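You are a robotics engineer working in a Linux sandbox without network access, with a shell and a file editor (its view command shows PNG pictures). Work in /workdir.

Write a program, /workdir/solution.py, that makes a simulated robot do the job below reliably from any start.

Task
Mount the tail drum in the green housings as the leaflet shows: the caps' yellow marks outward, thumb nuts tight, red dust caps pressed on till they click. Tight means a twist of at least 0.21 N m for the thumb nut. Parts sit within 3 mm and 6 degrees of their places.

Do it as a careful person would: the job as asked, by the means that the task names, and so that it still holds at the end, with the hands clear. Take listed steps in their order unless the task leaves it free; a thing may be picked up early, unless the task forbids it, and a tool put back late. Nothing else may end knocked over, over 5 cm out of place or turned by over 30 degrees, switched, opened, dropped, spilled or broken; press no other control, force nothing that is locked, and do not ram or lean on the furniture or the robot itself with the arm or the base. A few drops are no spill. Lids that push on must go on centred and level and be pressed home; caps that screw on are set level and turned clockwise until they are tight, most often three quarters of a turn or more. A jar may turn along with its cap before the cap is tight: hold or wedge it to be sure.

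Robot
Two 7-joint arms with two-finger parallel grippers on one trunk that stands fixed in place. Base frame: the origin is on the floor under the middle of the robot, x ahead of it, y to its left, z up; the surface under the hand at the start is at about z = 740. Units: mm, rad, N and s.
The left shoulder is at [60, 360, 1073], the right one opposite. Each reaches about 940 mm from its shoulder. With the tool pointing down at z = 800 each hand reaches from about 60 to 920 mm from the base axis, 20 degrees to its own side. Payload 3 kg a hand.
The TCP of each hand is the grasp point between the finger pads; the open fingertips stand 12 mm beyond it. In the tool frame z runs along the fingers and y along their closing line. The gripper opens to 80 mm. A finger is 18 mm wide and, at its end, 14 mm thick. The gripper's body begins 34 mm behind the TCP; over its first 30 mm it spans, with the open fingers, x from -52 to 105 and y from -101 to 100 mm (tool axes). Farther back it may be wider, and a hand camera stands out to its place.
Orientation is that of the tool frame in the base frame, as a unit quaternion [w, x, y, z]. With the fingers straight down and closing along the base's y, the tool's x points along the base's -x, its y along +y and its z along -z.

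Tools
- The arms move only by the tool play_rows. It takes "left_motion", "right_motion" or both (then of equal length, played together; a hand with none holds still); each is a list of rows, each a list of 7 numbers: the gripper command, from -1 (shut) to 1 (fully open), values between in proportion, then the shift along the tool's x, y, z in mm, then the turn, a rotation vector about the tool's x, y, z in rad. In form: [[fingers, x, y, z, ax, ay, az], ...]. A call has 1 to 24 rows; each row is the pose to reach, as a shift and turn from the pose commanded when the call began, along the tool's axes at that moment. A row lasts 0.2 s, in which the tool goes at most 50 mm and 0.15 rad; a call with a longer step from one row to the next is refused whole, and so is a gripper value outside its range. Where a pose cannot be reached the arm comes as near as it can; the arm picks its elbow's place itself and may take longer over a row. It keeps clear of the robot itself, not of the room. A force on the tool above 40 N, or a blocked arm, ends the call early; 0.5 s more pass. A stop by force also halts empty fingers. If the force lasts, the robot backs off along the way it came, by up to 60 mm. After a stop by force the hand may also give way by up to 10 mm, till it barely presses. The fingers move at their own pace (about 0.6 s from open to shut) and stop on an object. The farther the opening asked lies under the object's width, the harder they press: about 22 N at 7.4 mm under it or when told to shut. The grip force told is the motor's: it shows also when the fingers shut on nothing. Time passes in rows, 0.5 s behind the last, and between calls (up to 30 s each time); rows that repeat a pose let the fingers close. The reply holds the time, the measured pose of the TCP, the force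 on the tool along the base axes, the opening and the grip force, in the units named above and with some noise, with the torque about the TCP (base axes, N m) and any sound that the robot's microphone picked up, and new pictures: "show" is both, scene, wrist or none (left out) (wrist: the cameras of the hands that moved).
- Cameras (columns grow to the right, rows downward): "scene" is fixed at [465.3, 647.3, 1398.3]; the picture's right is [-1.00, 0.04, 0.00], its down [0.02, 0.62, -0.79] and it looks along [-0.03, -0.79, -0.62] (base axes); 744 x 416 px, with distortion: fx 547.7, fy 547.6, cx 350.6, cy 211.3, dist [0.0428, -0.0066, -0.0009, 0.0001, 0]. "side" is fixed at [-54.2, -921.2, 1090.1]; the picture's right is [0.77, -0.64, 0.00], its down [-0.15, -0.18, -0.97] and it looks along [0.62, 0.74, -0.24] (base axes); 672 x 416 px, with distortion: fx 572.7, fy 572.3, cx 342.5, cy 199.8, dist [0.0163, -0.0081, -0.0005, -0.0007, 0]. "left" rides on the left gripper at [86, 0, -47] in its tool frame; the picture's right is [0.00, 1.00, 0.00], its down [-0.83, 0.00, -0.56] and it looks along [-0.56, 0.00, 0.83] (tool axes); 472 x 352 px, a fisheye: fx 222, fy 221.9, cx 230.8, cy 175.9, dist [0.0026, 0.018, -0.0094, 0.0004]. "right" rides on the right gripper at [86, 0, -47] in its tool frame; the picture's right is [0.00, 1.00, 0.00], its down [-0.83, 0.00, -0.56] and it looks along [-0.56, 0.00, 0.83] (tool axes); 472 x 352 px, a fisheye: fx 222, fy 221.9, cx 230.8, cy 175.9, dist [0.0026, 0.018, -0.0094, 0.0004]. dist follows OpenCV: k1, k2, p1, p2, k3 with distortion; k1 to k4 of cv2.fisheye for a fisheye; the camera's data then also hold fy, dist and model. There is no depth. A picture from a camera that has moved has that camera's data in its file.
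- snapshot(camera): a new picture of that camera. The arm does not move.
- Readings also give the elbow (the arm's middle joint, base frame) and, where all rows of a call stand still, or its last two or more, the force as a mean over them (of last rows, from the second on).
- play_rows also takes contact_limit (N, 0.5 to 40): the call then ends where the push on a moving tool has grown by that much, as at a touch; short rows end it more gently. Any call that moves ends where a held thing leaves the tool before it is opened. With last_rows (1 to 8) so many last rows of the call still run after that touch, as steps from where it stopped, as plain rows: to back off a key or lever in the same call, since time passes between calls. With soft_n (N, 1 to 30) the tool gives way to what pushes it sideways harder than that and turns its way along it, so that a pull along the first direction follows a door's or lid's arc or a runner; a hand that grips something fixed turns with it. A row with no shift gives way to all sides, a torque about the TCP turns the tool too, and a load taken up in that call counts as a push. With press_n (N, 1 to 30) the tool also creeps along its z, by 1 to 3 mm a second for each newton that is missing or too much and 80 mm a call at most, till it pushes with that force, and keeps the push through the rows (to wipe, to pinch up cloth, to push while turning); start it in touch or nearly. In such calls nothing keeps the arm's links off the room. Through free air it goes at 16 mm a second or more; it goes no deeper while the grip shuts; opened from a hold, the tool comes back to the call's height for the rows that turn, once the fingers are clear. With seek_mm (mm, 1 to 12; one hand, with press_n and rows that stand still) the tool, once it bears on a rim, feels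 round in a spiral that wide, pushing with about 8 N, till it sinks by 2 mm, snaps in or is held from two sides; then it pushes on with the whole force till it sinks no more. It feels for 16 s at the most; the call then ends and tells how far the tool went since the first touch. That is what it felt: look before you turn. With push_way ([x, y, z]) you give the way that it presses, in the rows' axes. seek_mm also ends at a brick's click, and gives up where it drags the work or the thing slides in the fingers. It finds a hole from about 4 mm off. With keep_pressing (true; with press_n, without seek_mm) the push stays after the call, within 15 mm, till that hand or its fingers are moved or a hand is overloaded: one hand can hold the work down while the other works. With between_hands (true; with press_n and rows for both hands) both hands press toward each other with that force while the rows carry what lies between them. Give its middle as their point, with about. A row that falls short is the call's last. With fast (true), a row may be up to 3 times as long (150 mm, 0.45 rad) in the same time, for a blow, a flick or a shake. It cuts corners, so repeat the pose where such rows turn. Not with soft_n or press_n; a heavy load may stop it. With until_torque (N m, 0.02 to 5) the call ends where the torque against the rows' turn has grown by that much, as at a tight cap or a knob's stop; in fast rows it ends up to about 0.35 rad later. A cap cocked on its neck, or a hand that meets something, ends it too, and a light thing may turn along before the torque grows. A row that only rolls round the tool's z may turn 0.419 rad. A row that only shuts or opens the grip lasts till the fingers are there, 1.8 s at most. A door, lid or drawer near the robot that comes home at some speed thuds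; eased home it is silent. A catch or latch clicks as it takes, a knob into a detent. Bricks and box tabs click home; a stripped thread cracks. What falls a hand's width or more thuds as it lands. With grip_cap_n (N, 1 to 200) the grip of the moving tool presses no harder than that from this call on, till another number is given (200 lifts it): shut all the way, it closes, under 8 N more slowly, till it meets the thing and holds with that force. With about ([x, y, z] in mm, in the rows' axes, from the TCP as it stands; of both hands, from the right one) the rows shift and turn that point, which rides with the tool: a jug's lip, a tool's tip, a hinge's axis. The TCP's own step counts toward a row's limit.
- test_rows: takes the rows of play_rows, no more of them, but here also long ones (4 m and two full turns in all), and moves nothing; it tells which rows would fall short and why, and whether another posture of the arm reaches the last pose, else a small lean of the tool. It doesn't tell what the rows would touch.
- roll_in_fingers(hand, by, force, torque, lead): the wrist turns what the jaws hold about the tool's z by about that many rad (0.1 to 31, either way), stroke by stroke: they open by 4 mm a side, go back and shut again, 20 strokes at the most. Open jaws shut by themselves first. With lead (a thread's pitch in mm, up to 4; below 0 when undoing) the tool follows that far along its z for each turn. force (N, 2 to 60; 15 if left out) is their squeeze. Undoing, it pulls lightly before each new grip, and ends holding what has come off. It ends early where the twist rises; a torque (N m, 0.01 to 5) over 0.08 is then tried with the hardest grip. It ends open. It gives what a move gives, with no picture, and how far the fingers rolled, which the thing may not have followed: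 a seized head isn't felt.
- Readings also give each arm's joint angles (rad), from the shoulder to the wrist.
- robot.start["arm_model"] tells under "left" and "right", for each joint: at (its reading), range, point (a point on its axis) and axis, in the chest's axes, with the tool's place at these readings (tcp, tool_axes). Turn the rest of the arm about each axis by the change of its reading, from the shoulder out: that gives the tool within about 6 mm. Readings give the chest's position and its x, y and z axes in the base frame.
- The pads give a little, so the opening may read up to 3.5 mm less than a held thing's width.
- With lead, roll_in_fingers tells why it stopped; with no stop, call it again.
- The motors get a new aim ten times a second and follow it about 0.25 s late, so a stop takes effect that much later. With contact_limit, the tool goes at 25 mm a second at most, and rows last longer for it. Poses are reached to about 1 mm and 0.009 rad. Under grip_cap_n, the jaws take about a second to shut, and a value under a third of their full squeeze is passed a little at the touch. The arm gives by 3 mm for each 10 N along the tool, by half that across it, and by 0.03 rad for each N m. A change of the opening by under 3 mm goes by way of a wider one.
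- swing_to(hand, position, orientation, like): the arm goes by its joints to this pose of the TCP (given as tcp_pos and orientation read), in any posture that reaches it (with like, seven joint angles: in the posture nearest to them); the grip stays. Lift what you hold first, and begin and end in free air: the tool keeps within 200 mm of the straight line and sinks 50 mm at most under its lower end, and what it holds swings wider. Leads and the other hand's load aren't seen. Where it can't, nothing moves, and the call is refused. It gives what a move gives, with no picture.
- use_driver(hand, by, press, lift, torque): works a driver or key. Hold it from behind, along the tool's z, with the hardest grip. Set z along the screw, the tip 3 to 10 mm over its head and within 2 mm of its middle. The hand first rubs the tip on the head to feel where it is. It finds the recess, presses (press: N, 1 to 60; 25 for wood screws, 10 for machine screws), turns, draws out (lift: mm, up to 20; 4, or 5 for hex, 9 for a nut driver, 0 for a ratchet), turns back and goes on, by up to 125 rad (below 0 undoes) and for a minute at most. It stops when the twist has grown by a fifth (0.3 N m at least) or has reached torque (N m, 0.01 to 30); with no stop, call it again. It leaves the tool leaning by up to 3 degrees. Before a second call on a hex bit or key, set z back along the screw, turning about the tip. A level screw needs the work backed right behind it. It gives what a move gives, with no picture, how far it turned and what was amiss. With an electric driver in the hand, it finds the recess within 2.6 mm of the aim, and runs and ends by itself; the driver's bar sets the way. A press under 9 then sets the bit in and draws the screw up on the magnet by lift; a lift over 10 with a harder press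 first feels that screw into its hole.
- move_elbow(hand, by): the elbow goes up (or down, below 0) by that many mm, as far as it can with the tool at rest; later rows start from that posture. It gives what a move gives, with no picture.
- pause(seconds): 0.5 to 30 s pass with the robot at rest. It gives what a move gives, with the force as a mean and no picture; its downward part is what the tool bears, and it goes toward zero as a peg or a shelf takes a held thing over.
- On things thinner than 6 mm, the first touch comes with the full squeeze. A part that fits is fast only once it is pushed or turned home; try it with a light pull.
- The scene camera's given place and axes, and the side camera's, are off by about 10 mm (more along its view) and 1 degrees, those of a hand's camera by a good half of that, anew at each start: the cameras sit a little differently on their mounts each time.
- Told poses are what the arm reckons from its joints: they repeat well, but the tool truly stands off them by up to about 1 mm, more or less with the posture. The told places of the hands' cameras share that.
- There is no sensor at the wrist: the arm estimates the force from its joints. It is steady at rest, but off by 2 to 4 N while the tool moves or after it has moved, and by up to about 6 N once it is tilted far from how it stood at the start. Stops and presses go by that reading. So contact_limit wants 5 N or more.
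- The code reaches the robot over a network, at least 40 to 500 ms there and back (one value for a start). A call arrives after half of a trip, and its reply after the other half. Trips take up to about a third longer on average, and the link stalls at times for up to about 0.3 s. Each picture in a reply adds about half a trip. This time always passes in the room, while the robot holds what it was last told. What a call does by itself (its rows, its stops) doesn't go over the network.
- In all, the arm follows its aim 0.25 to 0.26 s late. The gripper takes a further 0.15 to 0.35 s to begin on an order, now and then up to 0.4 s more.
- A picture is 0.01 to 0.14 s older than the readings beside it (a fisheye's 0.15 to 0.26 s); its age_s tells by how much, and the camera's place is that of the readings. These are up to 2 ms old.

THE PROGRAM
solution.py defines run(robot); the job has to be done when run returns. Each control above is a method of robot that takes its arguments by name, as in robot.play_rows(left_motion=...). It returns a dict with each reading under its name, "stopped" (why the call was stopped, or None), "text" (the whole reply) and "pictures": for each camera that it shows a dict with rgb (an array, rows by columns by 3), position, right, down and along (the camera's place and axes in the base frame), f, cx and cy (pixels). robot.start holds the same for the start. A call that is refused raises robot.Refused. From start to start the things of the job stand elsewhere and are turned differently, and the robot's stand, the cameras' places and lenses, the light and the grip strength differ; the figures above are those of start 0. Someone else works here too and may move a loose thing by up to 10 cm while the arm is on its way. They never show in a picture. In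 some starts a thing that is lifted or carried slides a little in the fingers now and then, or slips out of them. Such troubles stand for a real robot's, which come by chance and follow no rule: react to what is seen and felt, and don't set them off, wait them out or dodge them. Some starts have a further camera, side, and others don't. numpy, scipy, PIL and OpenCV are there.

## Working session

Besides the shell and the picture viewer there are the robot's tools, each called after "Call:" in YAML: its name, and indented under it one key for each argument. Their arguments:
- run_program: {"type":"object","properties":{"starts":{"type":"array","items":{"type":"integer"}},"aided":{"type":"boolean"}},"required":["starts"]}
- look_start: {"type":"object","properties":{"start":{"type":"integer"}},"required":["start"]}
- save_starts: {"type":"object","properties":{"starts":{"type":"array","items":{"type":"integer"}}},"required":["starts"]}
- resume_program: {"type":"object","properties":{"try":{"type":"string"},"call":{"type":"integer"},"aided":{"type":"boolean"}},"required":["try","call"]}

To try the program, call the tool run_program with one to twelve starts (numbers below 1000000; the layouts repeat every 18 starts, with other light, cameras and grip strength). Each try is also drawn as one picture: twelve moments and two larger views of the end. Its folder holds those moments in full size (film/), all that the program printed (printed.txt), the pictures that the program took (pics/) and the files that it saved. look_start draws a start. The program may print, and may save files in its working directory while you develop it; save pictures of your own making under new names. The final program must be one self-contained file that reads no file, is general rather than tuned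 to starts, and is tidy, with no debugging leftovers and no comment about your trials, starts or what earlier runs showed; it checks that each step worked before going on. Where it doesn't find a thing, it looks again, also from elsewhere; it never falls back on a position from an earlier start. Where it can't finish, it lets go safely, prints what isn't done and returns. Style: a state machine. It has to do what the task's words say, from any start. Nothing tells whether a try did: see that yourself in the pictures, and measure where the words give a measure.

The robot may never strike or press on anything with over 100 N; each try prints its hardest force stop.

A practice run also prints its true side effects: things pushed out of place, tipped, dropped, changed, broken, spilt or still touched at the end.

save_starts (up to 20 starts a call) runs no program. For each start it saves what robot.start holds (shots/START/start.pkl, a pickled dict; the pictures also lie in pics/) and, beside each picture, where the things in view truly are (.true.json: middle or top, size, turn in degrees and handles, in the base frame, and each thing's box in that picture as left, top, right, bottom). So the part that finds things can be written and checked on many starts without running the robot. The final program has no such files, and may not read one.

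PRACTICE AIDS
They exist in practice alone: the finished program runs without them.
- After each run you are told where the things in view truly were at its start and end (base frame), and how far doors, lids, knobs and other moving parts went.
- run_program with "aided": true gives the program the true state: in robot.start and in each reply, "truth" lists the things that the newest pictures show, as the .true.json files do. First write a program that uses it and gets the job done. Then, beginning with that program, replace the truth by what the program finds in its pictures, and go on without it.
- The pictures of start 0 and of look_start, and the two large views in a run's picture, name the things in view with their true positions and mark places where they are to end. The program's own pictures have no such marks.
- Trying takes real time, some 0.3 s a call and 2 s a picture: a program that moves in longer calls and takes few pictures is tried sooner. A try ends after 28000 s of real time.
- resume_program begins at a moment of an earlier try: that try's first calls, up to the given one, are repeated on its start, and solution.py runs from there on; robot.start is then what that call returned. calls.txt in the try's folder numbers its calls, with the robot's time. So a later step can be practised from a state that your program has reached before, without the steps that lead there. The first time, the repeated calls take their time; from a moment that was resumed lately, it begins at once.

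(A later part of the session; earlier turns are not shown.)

```bash
cd /workdir; cat > solution.py <<'E'
import numpy as np, pickle
from scipy.spatial.transform import Rotation as Rot

def R_of(q): return Rot.from_quat([q[1],q[2],q[3],q[0]]).as_matrix()
def q_of(R):
    q=Rot.from_matrix(R).as_quat(); return [q[3],q[0],q[1],q[2]]
DOWN=np.diag([-1.,1,-1])
def rz(a): return Rot.from_rotvec([0,0,a]).as_matrix()
def ry(a): return Rot.from_rotvec([0,a,0]).as_matrix()
def rx(a): return Rot.from_rotvec([a,0,0]).as_matrix()
class B:
    def __init__(s,robot):
        s.r=robot; s.last=robot.start; s.n=0
        s.cmd={h:(np.array(s.last[h+'_tcp_pos']),R_of(s.last[h+'_orientation'])) for h in('left','right')}
    def go(s,h,p,R,g=1,**k):
        p0,R0=np.array(s.last[h+'_tcp_pos']),R_of(s.last[h+'_orientation'])
        d=R0.T@(np.array(p)-p0); w=Rot.from_matrix(R0.T@R).as_rotvec()
        n=int(max(np.linalg.norm(d)/40,np.linalg.norm(w)/.13))+1
        rows=[[g,*(d*i/n),*(w*i/n)] for i in range(1,n+1)]
        rows=[[float(x) for x in r] for r in rows]
        s.last=s.r.play_rows(**{h+'_motion':rows},**k)
        print(s.last['text'])
        return s.last
    def snap(s,c):
        r=s.r.snapshot(camera=c); print(r['text'], list(r)); return r
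def run(robot):
    b=B(robot)
    b.go('right',[435,-450,1050],DOWN)
    R=ry(-0.35)@DOWN
    for p in [[700,-30,950],[720,30,990],[720,-130,970],[700,-130,880],[700,0,880],[700,-60,900]]:
        b.go('left',p,R); b.snap('left')
    R=ry(0.0)@DOWN
    for p in [[560,-100,900],[560,-100,860],[420,-150,860],[400,150,860],[600,170,860]]:
        b.go('left',p,R); b.snap('left')
E
```

```text
(no output)
```

Call:
run_program:
  starts: [0]
  aided: true

```text
start 0: the program ran to its end; ended at 28 s after 23 calls; force stops 0; side effects: none; picture: runs/002_start0/film.png
truly, at the start (base frame, mm): tail drum middle [415.0, -58.0, 786.0], turned -93.0 degrees; drum shaft middle [408.0, -218.0, 768.0], turned -93.0 degrees; brass spacer middle [476.0, 193.0, 753.0], turned -19.0 degrees; ball bearing middle [320.0, -119.0, 760.0], turned 147.0 degrees; end disc middle [396.0, 107.0, 780.0], turned -85.0 degrees; housing cap middle [602.0, 172.0, 763.0], turned 97.0 degrees; brass spacer middle [603.0, -478.0, 753.0], turned 124.0 degrees; ball bearing middle [497.0, -475.0, 760.0], turned -78.0 degrees; end disc middle [383.0, -445.0, 780.0], turned -77.0 degrees; housing cap middle [700.0, -442.0, 763.0], turned 166.0 degrees; dust cap middle [326.0, 173.0, 748.0], turned 107.0 degrees; thumb nut middle [426.0, 36.0, 747.0], turned -176.0 degrees; thumb nut middle [588.0, 34.0, 747.0], turned -27.0 degrees; dust cap middle [669.0, -208.0, 748.0], turned -77.0 degrees; thumb nut middle [556.0, -302.0, 747.0], turned -168.0 degrees; thumb nut middle [490.0, -380.0, 747.0], turned 74.0 degrees
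truly, at the end (base frame, mm): tail drum middle [415.0, -58.0, 786.0], turned -93.0 degrees; drum shaft middle [408.0, -218.0, 768.0], turned -93.0 degrees; brass spacer middle [476.0, 193.0, 753.0], turned -19.0 degrees; ball bearing middle [320.0, -119.0, 760.0], turned 147.0 degrees; end disc middle [396.0, 107.0, 780.0], turned -85.0 degrees; housing cap middle [602.0, 172.0, 763.0], turned 97.0 degrees; brass spacer middle [603.0, -478.0, 753.0], turned 124.0 degrees; ball bearing middle [497.0, -475.0, 760.0], turned -78.0 degrees; end disc middle [383.0, -445.0, 780.0], turned -77.0 degrees; housing cap middle [700.0, -442.0, 763.0], turned 166.0 degrees; dust cap middle [326.0, 173.0, 748.0], turned 107.0 degrees; thumb nut middle [426.0, 36.0, 747.0], turned -176.0 degrees; thumb nut middle [588.0, 34.0, 747.0], turned -27.0 degrees; dust cap middle [669.0, -208.0, 748.0], turned -77.0 degrees; thumb nut middle [556.0, -302.0, 747.0], turned -168.0 degrees; thumb nut middle [490.0, -380.0, 747.0], turned 74.0 degrees
 859.5]
left_orientation: [0.002, -0.001, 1.0, 0.0]
left_ft_force: [1.1, 2.4, 0.5]
left_torque: [-0.21, 0.14, -0.05]
left_gripper_width: 79.9
left_grip_force: 0.1
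left_joint angles: [0.778, 0.518, 0.185, 1.934, -0.145, 0.7, 1.054]
left_elbow: [210.9, 189.8, 1307.3]
right_tcp_pos: [434.5, -450.0, 1050.0]
right_orientation: [0.0, 0.0, 1.0, -0.001]
right_ft_force: [0.7, 0.1, -0.4]
right_torque: [-0.08, 0.14, -0.01]
right_gripper_width: 79.9
right_grip_force: 0.0
right_joint angles: [-0.141, -0.478, -0.091, 2.609, -0.051, 1.009, -0.195]
right_elbow: [-12.8, -356.8, 1391.0]
left joints allow a turn about the tool's z of: [5.236, -1.745]
chest position: [-0.2, -0.0, 1073.0]
chest axes: [[1.0, 0.0, 0.0], [0.0, 1.0, 0.0], [0.0, 0.0, 1.0]]
taken ['stopped', 'text', 'taken', 'truth', 'pictures']
time_s: 24.5
left_tcp_pos: [399.5, 149.7, 860.3]
left_orientation: [0.003, 0.0, 1.0, -0.002]
left_ft_force: [0.5, -0.2, -0.9]
left_torque: [0.12, 0.06, -0.08]
left_gripper_width: 79.9
left_grip_force: 0.0
left_joint angles: [0.449, 0.009, 0.106, 2.735, 0.0, 0.393, 0.553]
left_elbow: [132.0, 315.9, 1388.1]
right_tcp_pos: [434.6, -450.2, 1050.0]
right_orientation: [0.001, 0.0, 1.0, 0.0]
right_ft_force: [0.8, 0.3, -0.9]
right_torque: [-0.06, 0.13, 0.02]
right_gripper_width: 79.9
right_grip_force: 0.0
right_joint angles: [-0.141, -0.478, -0.091, 2.609, -0.051, 1.009, -0.195]
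right_elbow: [-12.8, -356.8, 1391.0]
left joints allow a turn about the tool's z of: [4.189, -1.396]
chest position: [-0.1, -0.2, 1073.0]
chest axes: [[1.0, 0.0001, 0.0], [-0.0001, 1.0, 0.0002], [0.0, -0.0002, 1.0]]
taken ['stopped', 'text', 'taken', 'truth', 'pictures']
time_s: 27.0
left_tcp_pos: [600.1, 170.3, 858.2]
left_orientation: [-0.004, 0.0, 1.0, 0.0]
left_ft_force: [-0.8, 0.9, -1.0]
left_torque: [0.02, 0.04, -0.16]
left_gripper_width: 79.9
left_grip_force: 0.1
left_joint angles: [0.311, 0.396, 0.026, 2.133, -0.012, 0.62, 0.346]
left_elbow: [248.0, 296.9, 1333.1]
right_tcp_pos: [434.5, -450.4, 1050.0]
right_orientation: [0.001, 0.0, 1.0, -0.001]
right_ft_force: [0.8, 1.4, 0.3]
right_torque: [-0.13, 0.11, -0.06]
right_gripper_width: 79.9
right_grip_force: 0.0
right_joint angles: [-0.141, -0.478, -0.091, 2.609, -0.051, 1.009, -0.195]
right_elbow: [-12.8, -356.8, 1391.0]
left joints allow a turn about the tool's z of: [4.538, -2.443]
chest position: [-0.2, -0.1, 1073.0]
chest axes: [[1.0, 0.0, 0.0001], [0.0, 1.0, 0.0001], [-0.0001, -0.0001, 1.0]]
taken ['stopped', 'text', 'taken', 'truth', 'pictures']
```

```bash
cd /workdir; ls runs/002_start0 runs/002_start0/*/; cat runs/002_start0/calls.txt; head -50 runs/002_start0/printed.txt; cat > mont.py <<'E'
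import sys,cv2,numpy as np
def mont(files,out,cols=3,sc=1.0):
    ims=[cv2.imread(f) if isinstance(f,str) else f for f in files]
    if sc!=1: ims=[cv2.resize(i,None,fx=sc,fy=sc,interpolation=cv2.INTER_CUBIC if sc>1 else cv2.INTER_AREA) for i in ims]
    h=max(i.shape[0] for i in ims); w=max(i.shape[1] for i in ims)
    rows=(len(ims)+cols-1)//cols
    M=np.zeros((rows*h,cols*w,3),np.uint8)
    for k,i in enumerate(ims):
        i=i.copy()
        if isinstance(files[k],str): cv2.putText(i,files[k].split('/')[-1][:-4],(3,14),0,0.5,(0,255,255),1)
        M[k//cols*h:k//cols*h+i.shape[0],k%cols*w:k%cols*w+i.shape[1]]=i
    cv2.imwrite(out,M)
if __name__=='__main__':
    mont(sys.argv[4:],sys.argv[1],int(sys.argv[2]),float(sys.argv[3]))
E
python3 mont.py v/a.png 3 1.2 $(ls runs/002_start0/pics/*left.png | head -7|tail -6)
```

```text
runs/002_start0:
calls.txt
film
film.png
pics
printed.txt
solution.py

runs/002_start0/film/:
00_0s.png
01_0s.png
02_6s.png
03_6s.png
04_11s.png
05_11s.png
06_18s.png
07_18s.png
08_24s.png
09_24s.png
10_28s.png
11_28s.png

runs/002_start0/pics/:
000_left.json
000_left.png
000_right.json
000_right.png
000_scene.json
000_scene.png
000_side.json
000_side.png
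003_left.json
003_left.png
006_left.json
006_left.png
008_left.json
008_left.png
011_left.json
011_left.png
013_left.json
013_left.png
015_left.json
015_left.png
018_left.json
018_left.png
020_left.json
020_left.png
022_left.json
022_left.png
025_left.json
025_left.png
027_left.json
027_left.png
1 1.1 s play_rows
2 3.2 s play_rows
3 3.5 s snapshot
4 5.7 s play_rows
5 6.0 s snapshot
6 8.7 s play_rows
7 9.1 s snapshot
8 11.4 s play_rows
9 11.7 s snapshot
10 13.8 s play_rows
11 14.1 s snapshot
12 15.5 s play_rows
13 15.9 s snapshot
14 17.7 s play_rows
15 18.0 s snapshot
16 19.4 s play_rows
17 19.7 s snapshot
18 21.6 s play_rows
19 21.9 s snapshot
20 24.5 s play_rows
21 24.8 s snapshot
22 27.0 s play_rows
23 27.3 s snapshot
time_s: 1.1
left_tcp_pos: [588.7, -38.8, 1091.8]
left_orientation: [0.0, -0.001, 1.0, 0.0]
left_ft_force: [0.5, 0.3, -0.6]
left_torque: [0.01, 0.02, 0.01]
left_gripper_width: 79.9
left_grip_force: 0.1
left_joint angles: [0.531, 0.346, 0.138, 1.552, -0.049, 1.246, 0.677]
left_elbow: [213.0, 256.9, 1343.0]
right_tcp_pos: [434.8, -450.2, 1050.1]
right_orientation: [0.0, -0.001, 1.0, 0.001]
right_ft_force: [0.9, 1.2, -1.2]
right_torque: [-0.07, 0.13, 0.06]
right_gripper_width: 79.9
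right_grip_force: 0.0
right_joint angles: [-0.141, -0.478, -0.093, 2.608, -0.047, 1.009, -0.199]
right_elbow: [-12.8, -356.8, 1391.0]
right joints allow a turn about the tool's z of: [3.142, -4.189]
chest position: [-0.1, 0.2, 1073.0]
chest axes: [[1.0, 0.0, 0.0], [0.0, 1.0, -0.0002], [0.0, 0.0002, 1.0]]
time_s: 3.2
left_tcp_pos: [699.5, -30.2, 949.0]
left_orientation: [0.174, 0.0, 0.985, 0.002]
left_ft_force: [-0.6, 1.8, -3.1]
left_torque: [-0.07, -0.08, -0.02]
left_gripper_width: 79.9
left_grip_force: 0.1
left_joint angles: [0.567, 0.611, 0.005, 1.595, -0.314, 0.665, 0.792]
left_elbow: [269.9, 226.0, 1284.0]
right_tcp_pos: [434.6, -450.3, 1049.9]
right_orientation: [0.0, 0.0, 1.0, -0.001]
right_ft_force: [0.7, 0.9, -0.9]
right_torque: [-0.06, 0.08, 0.12]
right_gripper_width: 79.9
right_grip_force: 0.1
right_joint angles: [-0.141, -0.478, -0.091, 2.609, -0.051, 1.009, -0.195]
right_elbow: [-12.8, -356.8, 1391.0]
left joints allow a turn about the tool's z of: [4.712, -1.92]
chest position: [0.0, -0.0, 1073.0]
chest axes: [[1.0, 0.0, -0.0001], [0.0, 1.0, 0.0], [0.0001, 0.0, 1.0]]
taken ['stopped', 'text', 'taken', 'truth', 'pictures']
time_s: 5.7
left_tcp_pos: [720.4, 29.6, 990.6]
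left_orientation: [0.174, 0.0, 0.985, -0.002]
left_ft_force: [1.5, 0.3, -0.3]
left_torque: [0.06, 0.12, 0.01]
left_gripper_width: 79.9
left_grip_force: 0.1
left_joint angles: [0.468, 0.517, 0.019, 1.646, -0.265, 0.682, 0.665]
left_elbow: [263.1, 256.1, 1307.1]
```

View /workdir/v/a.png

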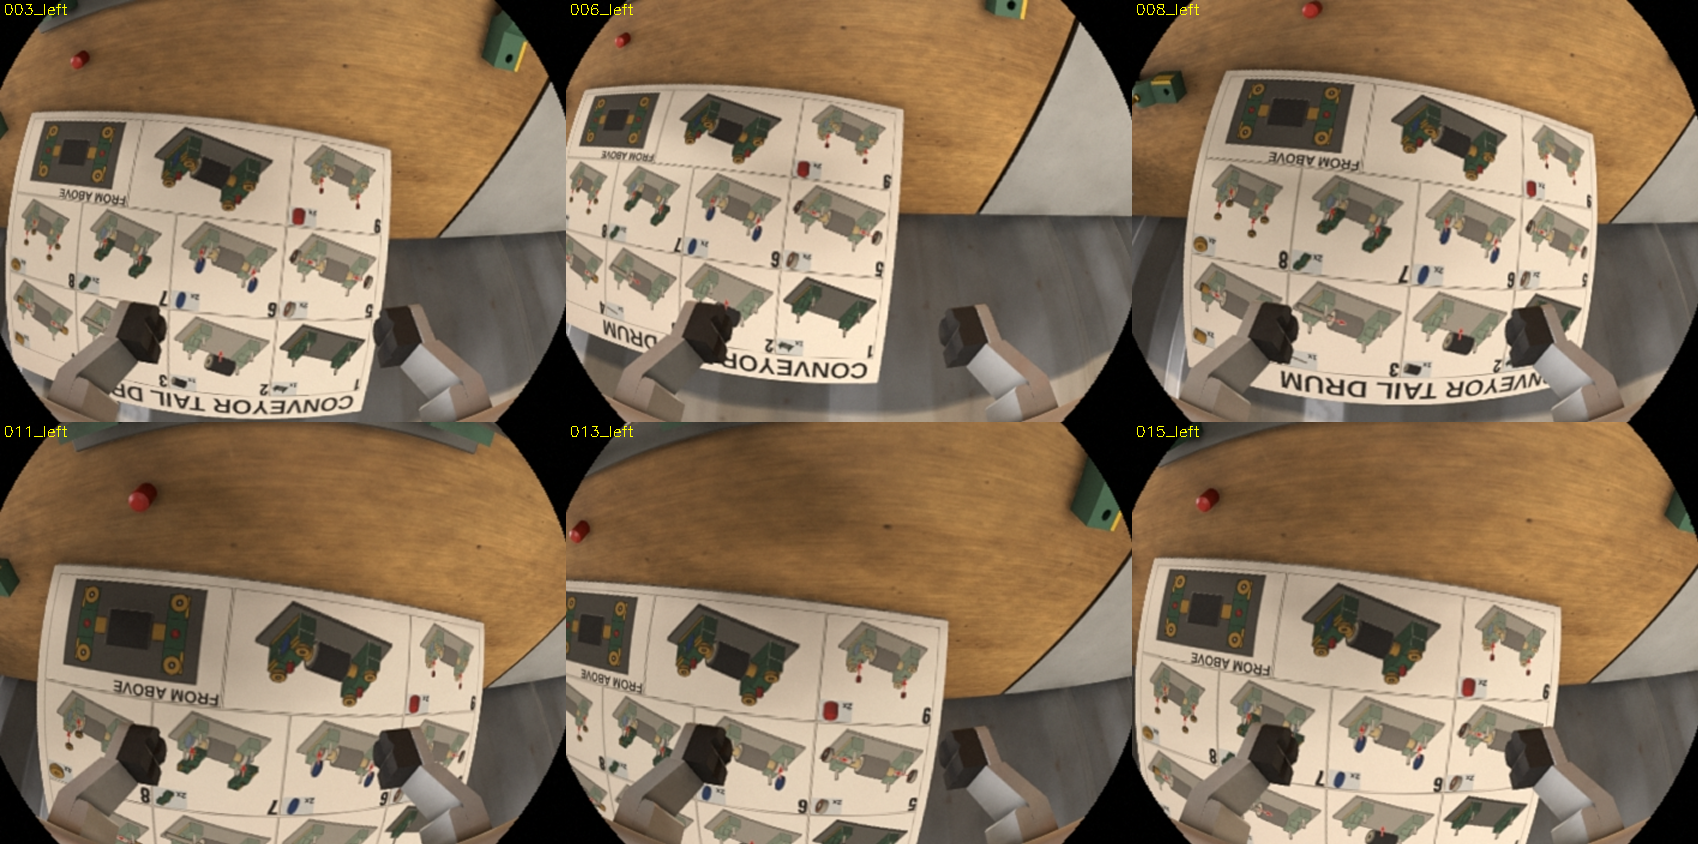

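```bash
cd /workdir; python3 -c "
import cv2,numpy as np
a=cv2.imread('runs/002_start0/pics/011_left.png')[115:352,20:420][::-1,::-1]
b=cv2.imread('runs/002_start0/pics/008_left.png')[110:347,30:430][::-1,::-1]
cv2.imwrite('v/a.png',cv2.resize(np.vstack([b,a]),None,fx=3.5,fy=3.5,interpolation=cv2.INTER_LANCZOS4))
"; python3 mont.py v/b.png 2 1.8 $(ls runs/002_start0/pics/*left.png | tail -5)
```

```text
(no output)
```

View /workdir/v/a.png

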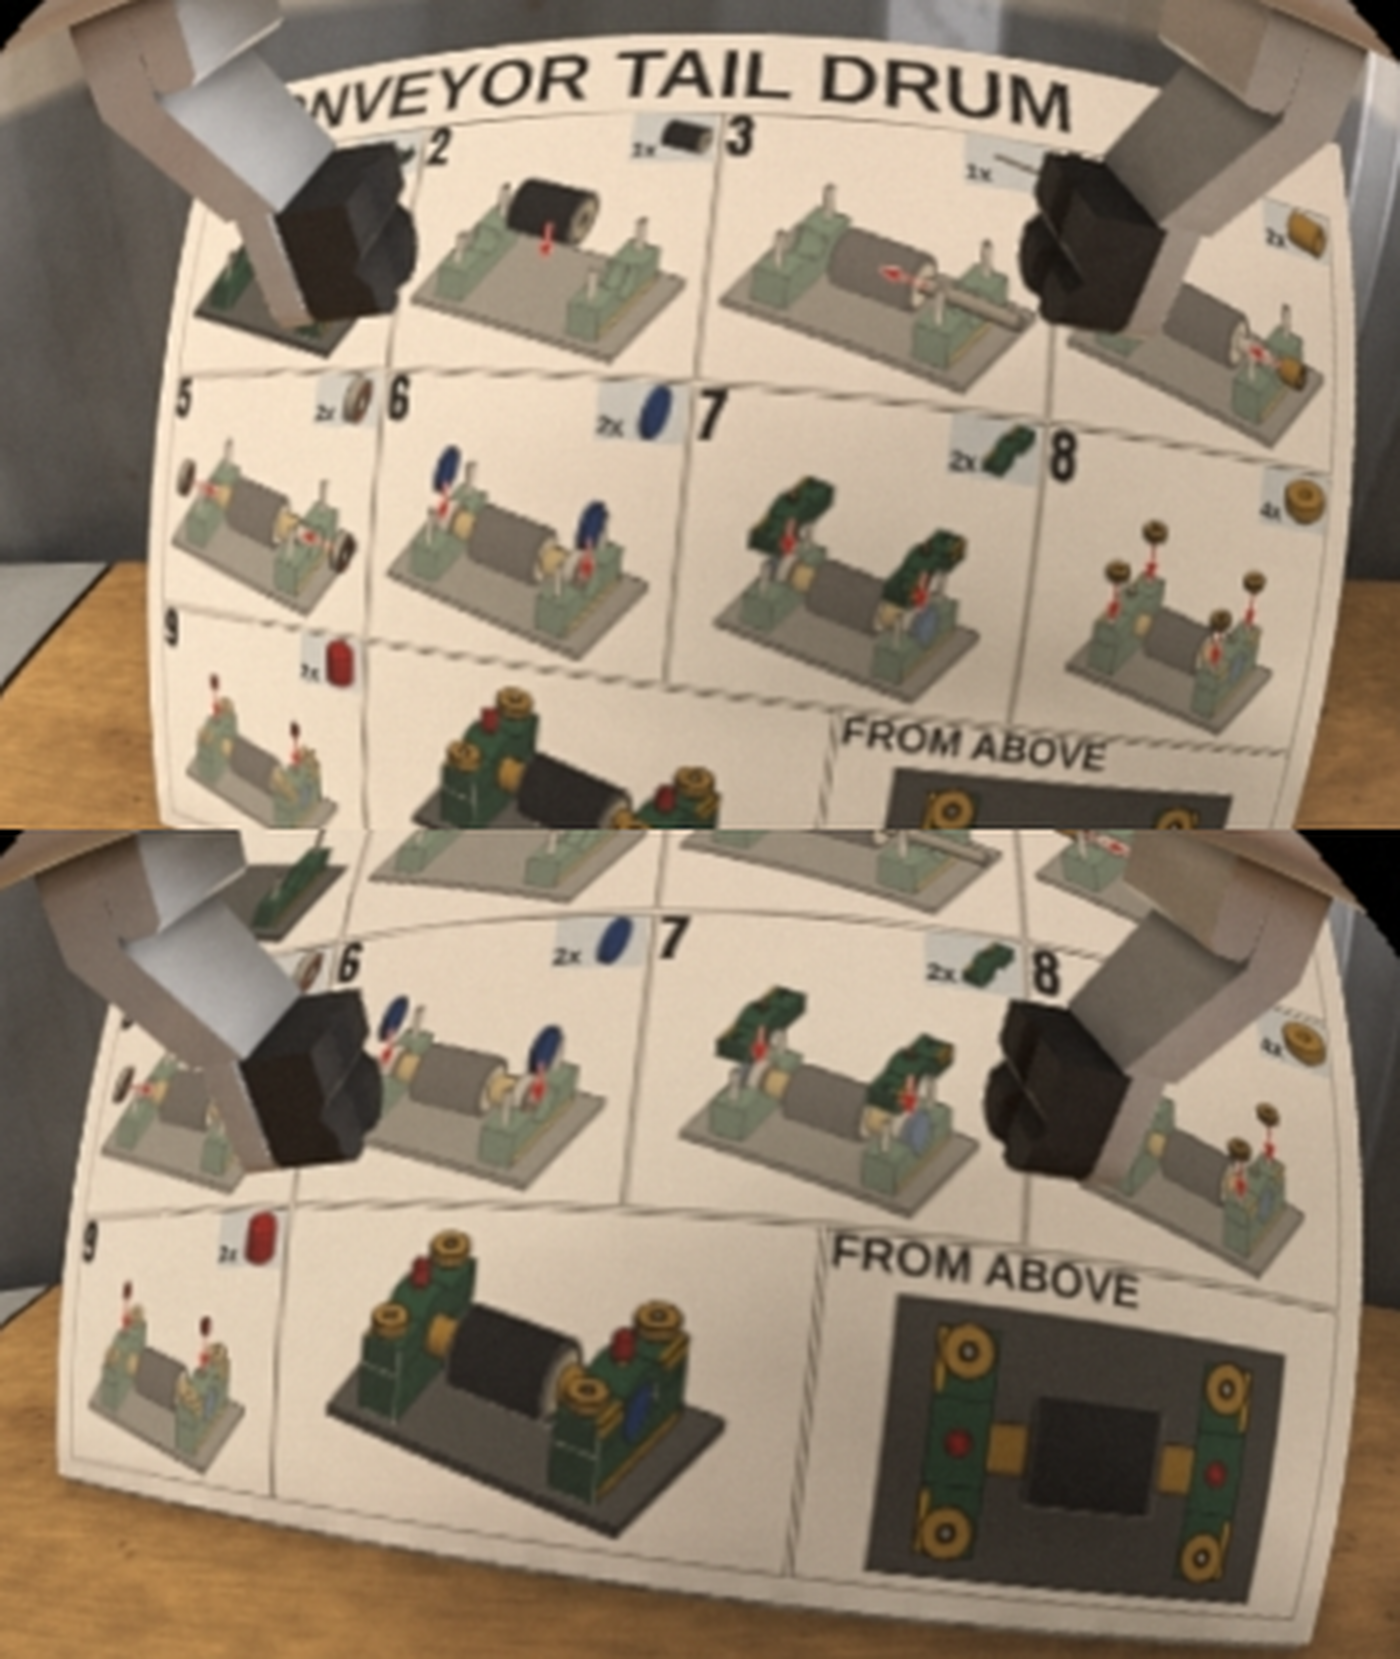

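View /workdir/v/b.png

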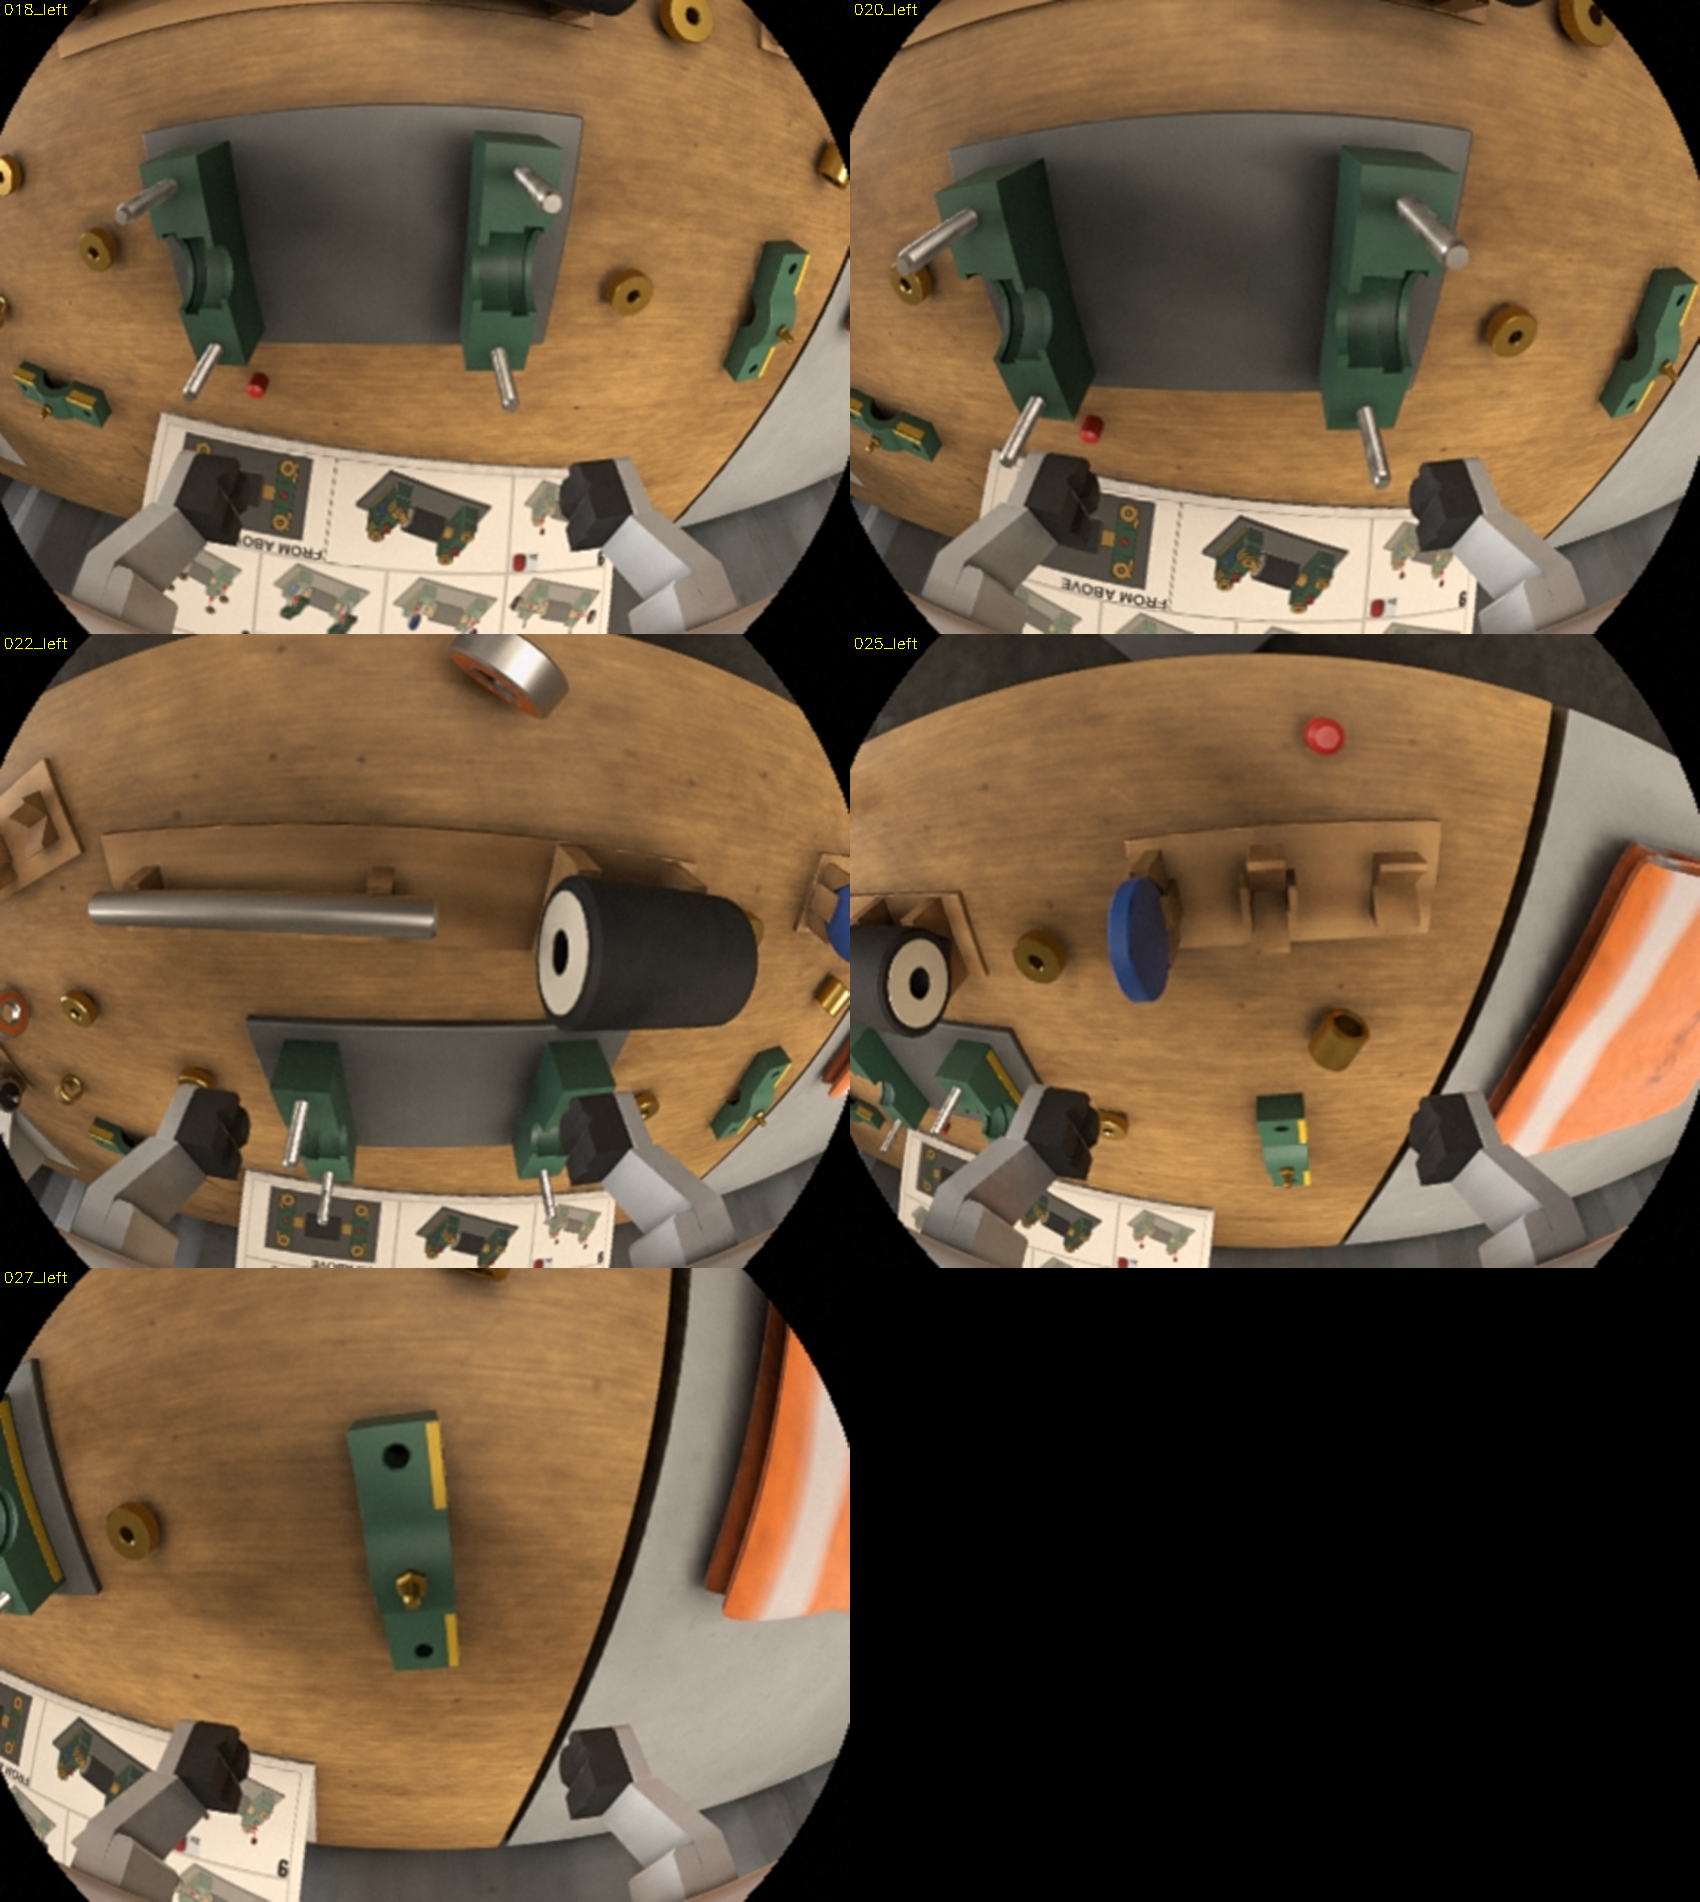

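```bash
cd /workdir; cat > base0.py <<'E'
import numpy as np, pickle
from scipy.spatial.transform import Rotation as Rot
np.set_printoptions(precision=2,suppress=True,linewidth=160)
def R_of(q): return Rot.from_quat([q[1],q[2],q[3],q[0]]).as_matrix()
def q_of(R):
    q=Rot.from_matrix(R).as_quat(); return [q[3],q[0],q[1],q[2]]
DOWN=np.diag([-1.,1,-1])
def rz(a): return Rot.from_rotvec([0,0,a]).as_matrix()
def ry(a): return Rot.from_rotvec([0,a,0]).as_matrix()
def rx(a): return Rot.from_rotvec([a,0,0]).as_matrix()
D=np.pi/180
class B:
    def __init__(s,robot):
        s.r=robot; s.last=robot.start; s.n=0; s.log=[]
        s.cmd={h:s.pose(h) for h in('left','right')}
        s.g={h:1.0 for h in('left','right')}
    def pose(s,h): return np.array(s.last[h+'_tcp_pos']),R_of(s.last[h+'_orientation'])
    def go(s,h,p,R=None,g=None,v=40,quiet=False,**k):
        if g is not None: s.g[h]=g
        g=s.g[h]
        p0,R0=s.cmd[h]
        if R is None: R=R0
        p=np.array(p,float)
        d=R0.T@(p-p0); w=Rot.from_matrix(R0.T@R).as_rotvec()
        n=int(max(np.linalg.norm(d)/v,np.linalg.norm(w)/.13))+1
        if n>24:
            s.go(h,(p+p0)/2,R0@Rot.from_rotvec(w/2).as_matrix(),g,v,True,**k); return s.go(h,p,R,g,v,quiet,**k)
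        rows=[[g,*(d*i/n),*(w*i/n)] for i in range(1,n+1)]
        rows=[[float(x) for x in r] for r in rows]
        s.last=s.r.play_rows(**{h+'_motion':rows},**k)
        s.cmd[h]=(p,R)
        pm,Rm=s.pose(h)
        if not quiet: print(h,'t',s.last['time_s'],'cmd',p,'err',pm-p,'rot',Rot.from_matrix(Rm@R.T).as_rotvec()/D,'F',s.last[h+'_ft_force'],'w',s.last[h+'_gripper_width'],s.last[h+'_grip_force'],s.last['stopped'])
        extra=[l for l in s.last['text'].split('\n') if not l.startswith(('left_','right_','time_s','chest','left joints','right joints'))]
        if extra: print('   >>',extra)
        if s.last['stopped'] or np.linalg.norm(pm-p)>5: s.cmd[h]=(pm,Rm)
        return s.last
    def snap(s,c,tag=''):
        r=s.r.snapshot(camera=c)
        s.log.append(dict(cam=c,tag=tag,pic=r['pictures'][c],last={k:v for k,v in s.last.items() if k not in('pictures',)},truth=r.get('truth')))
        return r
    def save(s): pickle.dump(s.log,open('log.pkl','wb'))
E
cat base0.py > solution.py; cat >> solution.py <<'E'
def run(robot):
    b=B(robot)
    b.go('right',[435,-450,1050],DOWN)
    def view(h,target,yaw,dist,tilt=0,side=0,tag=''):
        R=rz(yaw*D)@ry(tilt*D)@DOWN
        cam=np.array(target)-dist*(R@np.array([-0.35,side,0.93]))
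        p=cam-R@np.array([86,0,-47.])
        b.go(h,p,R); b.snap(h,tag)
    b.go('left',[560,-100,900],DOWN)
    for yaw in (0,-45,-90,-120,-60,0,45,90,120):
        view('left',[560,-30,790],yaw,120,tag='housing')
    for yaw in (90,45,0,-45,-90):
        view('left',[555,-195,790],yaw,120,tag='housing2')
    b.go('left',[560,0,900],DOWN)
    for yaw in (0,-90,0,90):
        view('left',[602,172,760],yaw,100,tag='cap')
    b.go('left',[476,193,860],DOWN)
    for yaw in (0,-60,60):
        view('left',[476,193,753],yaw,100,tag='spacer')
    view('left',[326,173,748],60,110,tag='dust')
    b.go('left',[476,100,900],rz(1)@DOWN)
    view('left',[588,34,750],90,125,tag='nut')
    b.go('left',[420,0,900],DOWN)
    for yaw in (-30,-90,-10,60):
        view('left',[320,-119,760],yaw,115,tag='bearing')
    b.go('left',[420,-200,900],rz(90*D)@DOWN)
    b.go('left',[412,-110,845],rz(90*D)@DOWN); b.snap('left','drum')
    b.go('left',[420,-100,900],DOWN)
    b.go('left',[410,-170,845],rz(-90*D)@DOWN); b.snap('left','shaft')
    b.go('left',[450,50,950],DOWN)
    # small steps
    p=np.array([450,50,950.])
    for d in ([0.5,0,0],[0.5,0,0],[0.5,0,0],[-.5,0,0],[-.5,0,0],[-.5,0,0],[0,0,.5],[0,0,.5],[0,0,.5],[0,0,-.5],[0,0,-.5],[0,0,-.5],[0,0,0],[0,0,0],[0,0,0]):
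        p=p+d; b.go('left',p)
    for g in (0.5,0,-0.5,-1,1):
        b.go('left',p,g=g); b.snap('left','fingers')
    # the right hand looks at the left fingers
    b.go('left',[500,0,1000],rz(-90*D)@DOWN)
    b.go('right',[500,-300,960],rz(90*D)@DOWN)
    b.go('right',[500,-160,960],rz(90*D)@ry(-50*D)@DOWN); b.snap('right','lf')
    b.snap('scene'); b.snap('side')
    b.save()
E
```

```text
(no output)
```

Call:
run_program:
  starts: [0]
  aided: true

```text
start 0: the program ran to its end; ended at 145 s after 98 calls; force stops 0; side effects: none; picture: runs/003_start0/film.png
truly, at the start (base frame, mm): tail drum middle [415.0, -58.0, 786.0], turned -93.0 degrees; drum shaft middle [408.0, -218.0, 768.0], turned -93.0 degrees; brass spacer middle [476.0, 193.0, 753.0], turned -19.0 degrees; ball bearing middle [320.0, -119.0, 760.0], turned 147.0 degrees; end disc middle [396.0, 107.0, 780.0], turned -85.0 degrees; housing cap middle [602.0, 172.0, 763.0], turned 97.0 degrees; brass spacer middle [603.0, -478.0, 753.0], turned 124.0 degrees; ball bearing middle [497.0, -475.0, 760.0], turned -78.0 degrees; end disc middle [383.0, -445.0, 780.0], turned -77.0 degrees; housing cap middle [700.0, -442.0, 763.0], turned 166.0 degrees; dust cap middle [326.0, 173.0, 748.0], turned 107.0 degrees; thumb nut middle [426.0, 36.0, 747.0], turned -176.0 degrees; thumb nut middle [588.0, 34.0, 747.0], turned -27.0 degrees; dust cap middle [669.0, -208.0, 748.0], turned -77.0 degrees; thumb nut middle [556.0, -302.0, 747.0], turned -168.0 degrees; thumb nut middle [490.0, -380.0, 747.0], turned 74.0 degrees
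truly, at the end (base frame, mm): tail drum middle [415.0, -58.0, 786.0], turned -93.0 degrees; drum shaft middle [408.0, -218.0, 768.0], turned -93.0 degrees; brass spacer middle [476.0, 193.0, 753.0], turned -19.0 degrees; ball bearing middle [320.0, -119.0, 760.0], turned 147.0 degrees; end disc middle [396.0, 107.0, 780.0], turned -85.0 degrees; housing cap middle [602.0, 172.0, 763.0], turned 97.0 degrees; brass spacer middle [603.0, -478.0, 753.0], turned 124.0 degrees; ball bearing middle [497.0, -475.0, 760.0], turned -78.0 degrees; end disc middle [383.0, -445.0, 780.0], turned -77.0 degrees; housing cap middle [700.0, -442.0, 763.0], turned 166.0 degrees; dust cap middle [326.0, 173.0, 748.0], turned 107.0 degrees; thumb nut middle [426.0, 36.0, 747.0], turned -176.0 degrees; thumb nut middle [588.0, 34.0, 747.0], turned -27.0 degrees; dust cap middle [669.0, -208.0, 748.0], turned -77.0 degrees; thumb nut middle [556.0, -302.0, 747.0], turned -168.0 degrees; thumb nut middle [490.0, -380.0, 747.0], turned 74.0 degrees
.] err [-0.3 -0.1  0.3] rot [ 0.23  0.11 -0.11] F [-0.3, -0.4, 0.0] w 79.9 0.1 None
left t 111.5 cmd [451.5  50.  950. ] err [0.3 0.  0.1] rot [ 0.23  0.11 -0.11] F [-0.5, -0.6, -0.7] w 79.9 0.1 None
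left t 112.5 cmd [451.  50. 950.] err [0.7 0.  0. ] rot [ 0.23  0.11 -0.11] F [-0.5, -0.3, -1.0] w 79.9 0.1 None
left t 113.6 cmd [450.5  50.  950. ] err [-0.1 -0.2  0.3] rot [ 0.23  0.11 -0.11] F [1.0, 0.6, -0.7] w 79.9 0.1 None
left t 114.7 cmd [450.  50. 950.] err [ 0.5 -0.1  0.3] rot [ 0.23  0.11 -0.11] F [0.6, 0.8, -1.2] w 79.9 0.1 None
left t 115.8 cmd [450.   50.  950.5] err [ 0.5 -0.1 -0.2] rot [ 0.23  0.11 -0.11] F [0.5, 0.7, -0.9] w 79.9 0.0 None
left t 116.9 cmd [450.  50. 951.] err [ 0.5 -0.1 -0.7] rot [ 0.23  0.11 -0.11] F [0.6, 0.5, -0.7] w 79.9 0.0 None
left t 117.9 cmd [450.   50.  951.5] err [ 0.4  0.  -0.5] rot [ 0.23  0.11 -0.11] F [0.8, -0.2, -0.2] w 79.9 0.0 None
left t 118.9 cmd [450.  50. 951.] err [0.5 0.  0. ] rot [ 0.23  0.11 -0.11] F [0.5, -0.8, -0.2] w 79.9 0.1 None
left t 120.0 cmd [450.   50.  950.5] err [ 0.5 -0.1 -0.4] rot [ 0.23  0.11 -0.11] F [1.0, -0.9, 0.4] w 79.9 0.0 None
left t 121.0 cmd [450.  50. 950.] err [ 0.4 -0.1  0.1] rot [ 0.23  0.11 -0.11] F [0.9, -0.9, 0.6] w 79.9 0.0 None
left t 122.1 cmd [450.  50. 950.] err [ 0.4 -0.1  0.1] rot [ 0.23  0.11 -0.11] F [0.9, -0.7, 0.7] w 79.9 0.1 None
left t 123.1 cmd [450.  50. 950.] err [ 0.4 -0.1  0.1] rot [ 0.23  0.11 -0.11] F [1.0, -0.5, 0.8] w 79.9 0.0 None
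left t 124.2 cmd [450.  50. 950.] err [ 0.4 -0.1  0.1] rot [ 0.23  0.11 -0.11] F [0.4, -0.4, 0.6] w 79.9 0.0 None
left t 125.6 cmd [450.  50. 950.] err [ 0.4 -0.1  0.1] rot [ 0.23  0.11 -0.11] F [0.2, -0.4, 0.5] w 60.1 0.0 None
left t 127.5 cmd [450.  50. 950.] err [ 0.4 -0.1  0.1] rot [ 0.23  0.11 -0.11] F [0.3, -0.8, 0.4] w 40.0 0.1 None
left t 129.3 cmd [450.  50. 950.] err [ 0.4 -0.1  0.1] rot [ 0.23  0.11 -0.11] F [0.1, -1.1, 0.5] w 20.2 0.0 None
left t 131.3 cmd [450.  50. 950.] err [ 0.4 -0.1  0.1] rot [ 0.23  0.11 -0.11] F [-0.1, -0.8, 0.4] w 0.0 17.2 None
left t 133.4 cmd [450.  50. 950.] err [ 0.4 -0.1  0.1] rot [ 0.23  0.11 -0.11] F [-0.1, -0.7, 0.4] w 79.9 0.0 None
left t 137.4 cmd [ 500.    0. 1000.] err [ 0.2 -0.3 -0.6] rot [ 0.32  0.   -0.08] F [0.0, 1.5, -0.6] w 79.9 0.1 None
right t 140.8 cmd [ 500. -300.  960.] err [-0.7  0.1  0.4] rot [-0.08  0.24  0.16] F [2.5, 0.5, 1.3] w 79.9 0.0 None
right t 143.1 cmd [ 500. -160.  960.] err [-0.3  0.8 -0.6] rot [0.01 0.01 0.36] F [0.7, -0.1, -1.3] w 79.9 0.0 None
```

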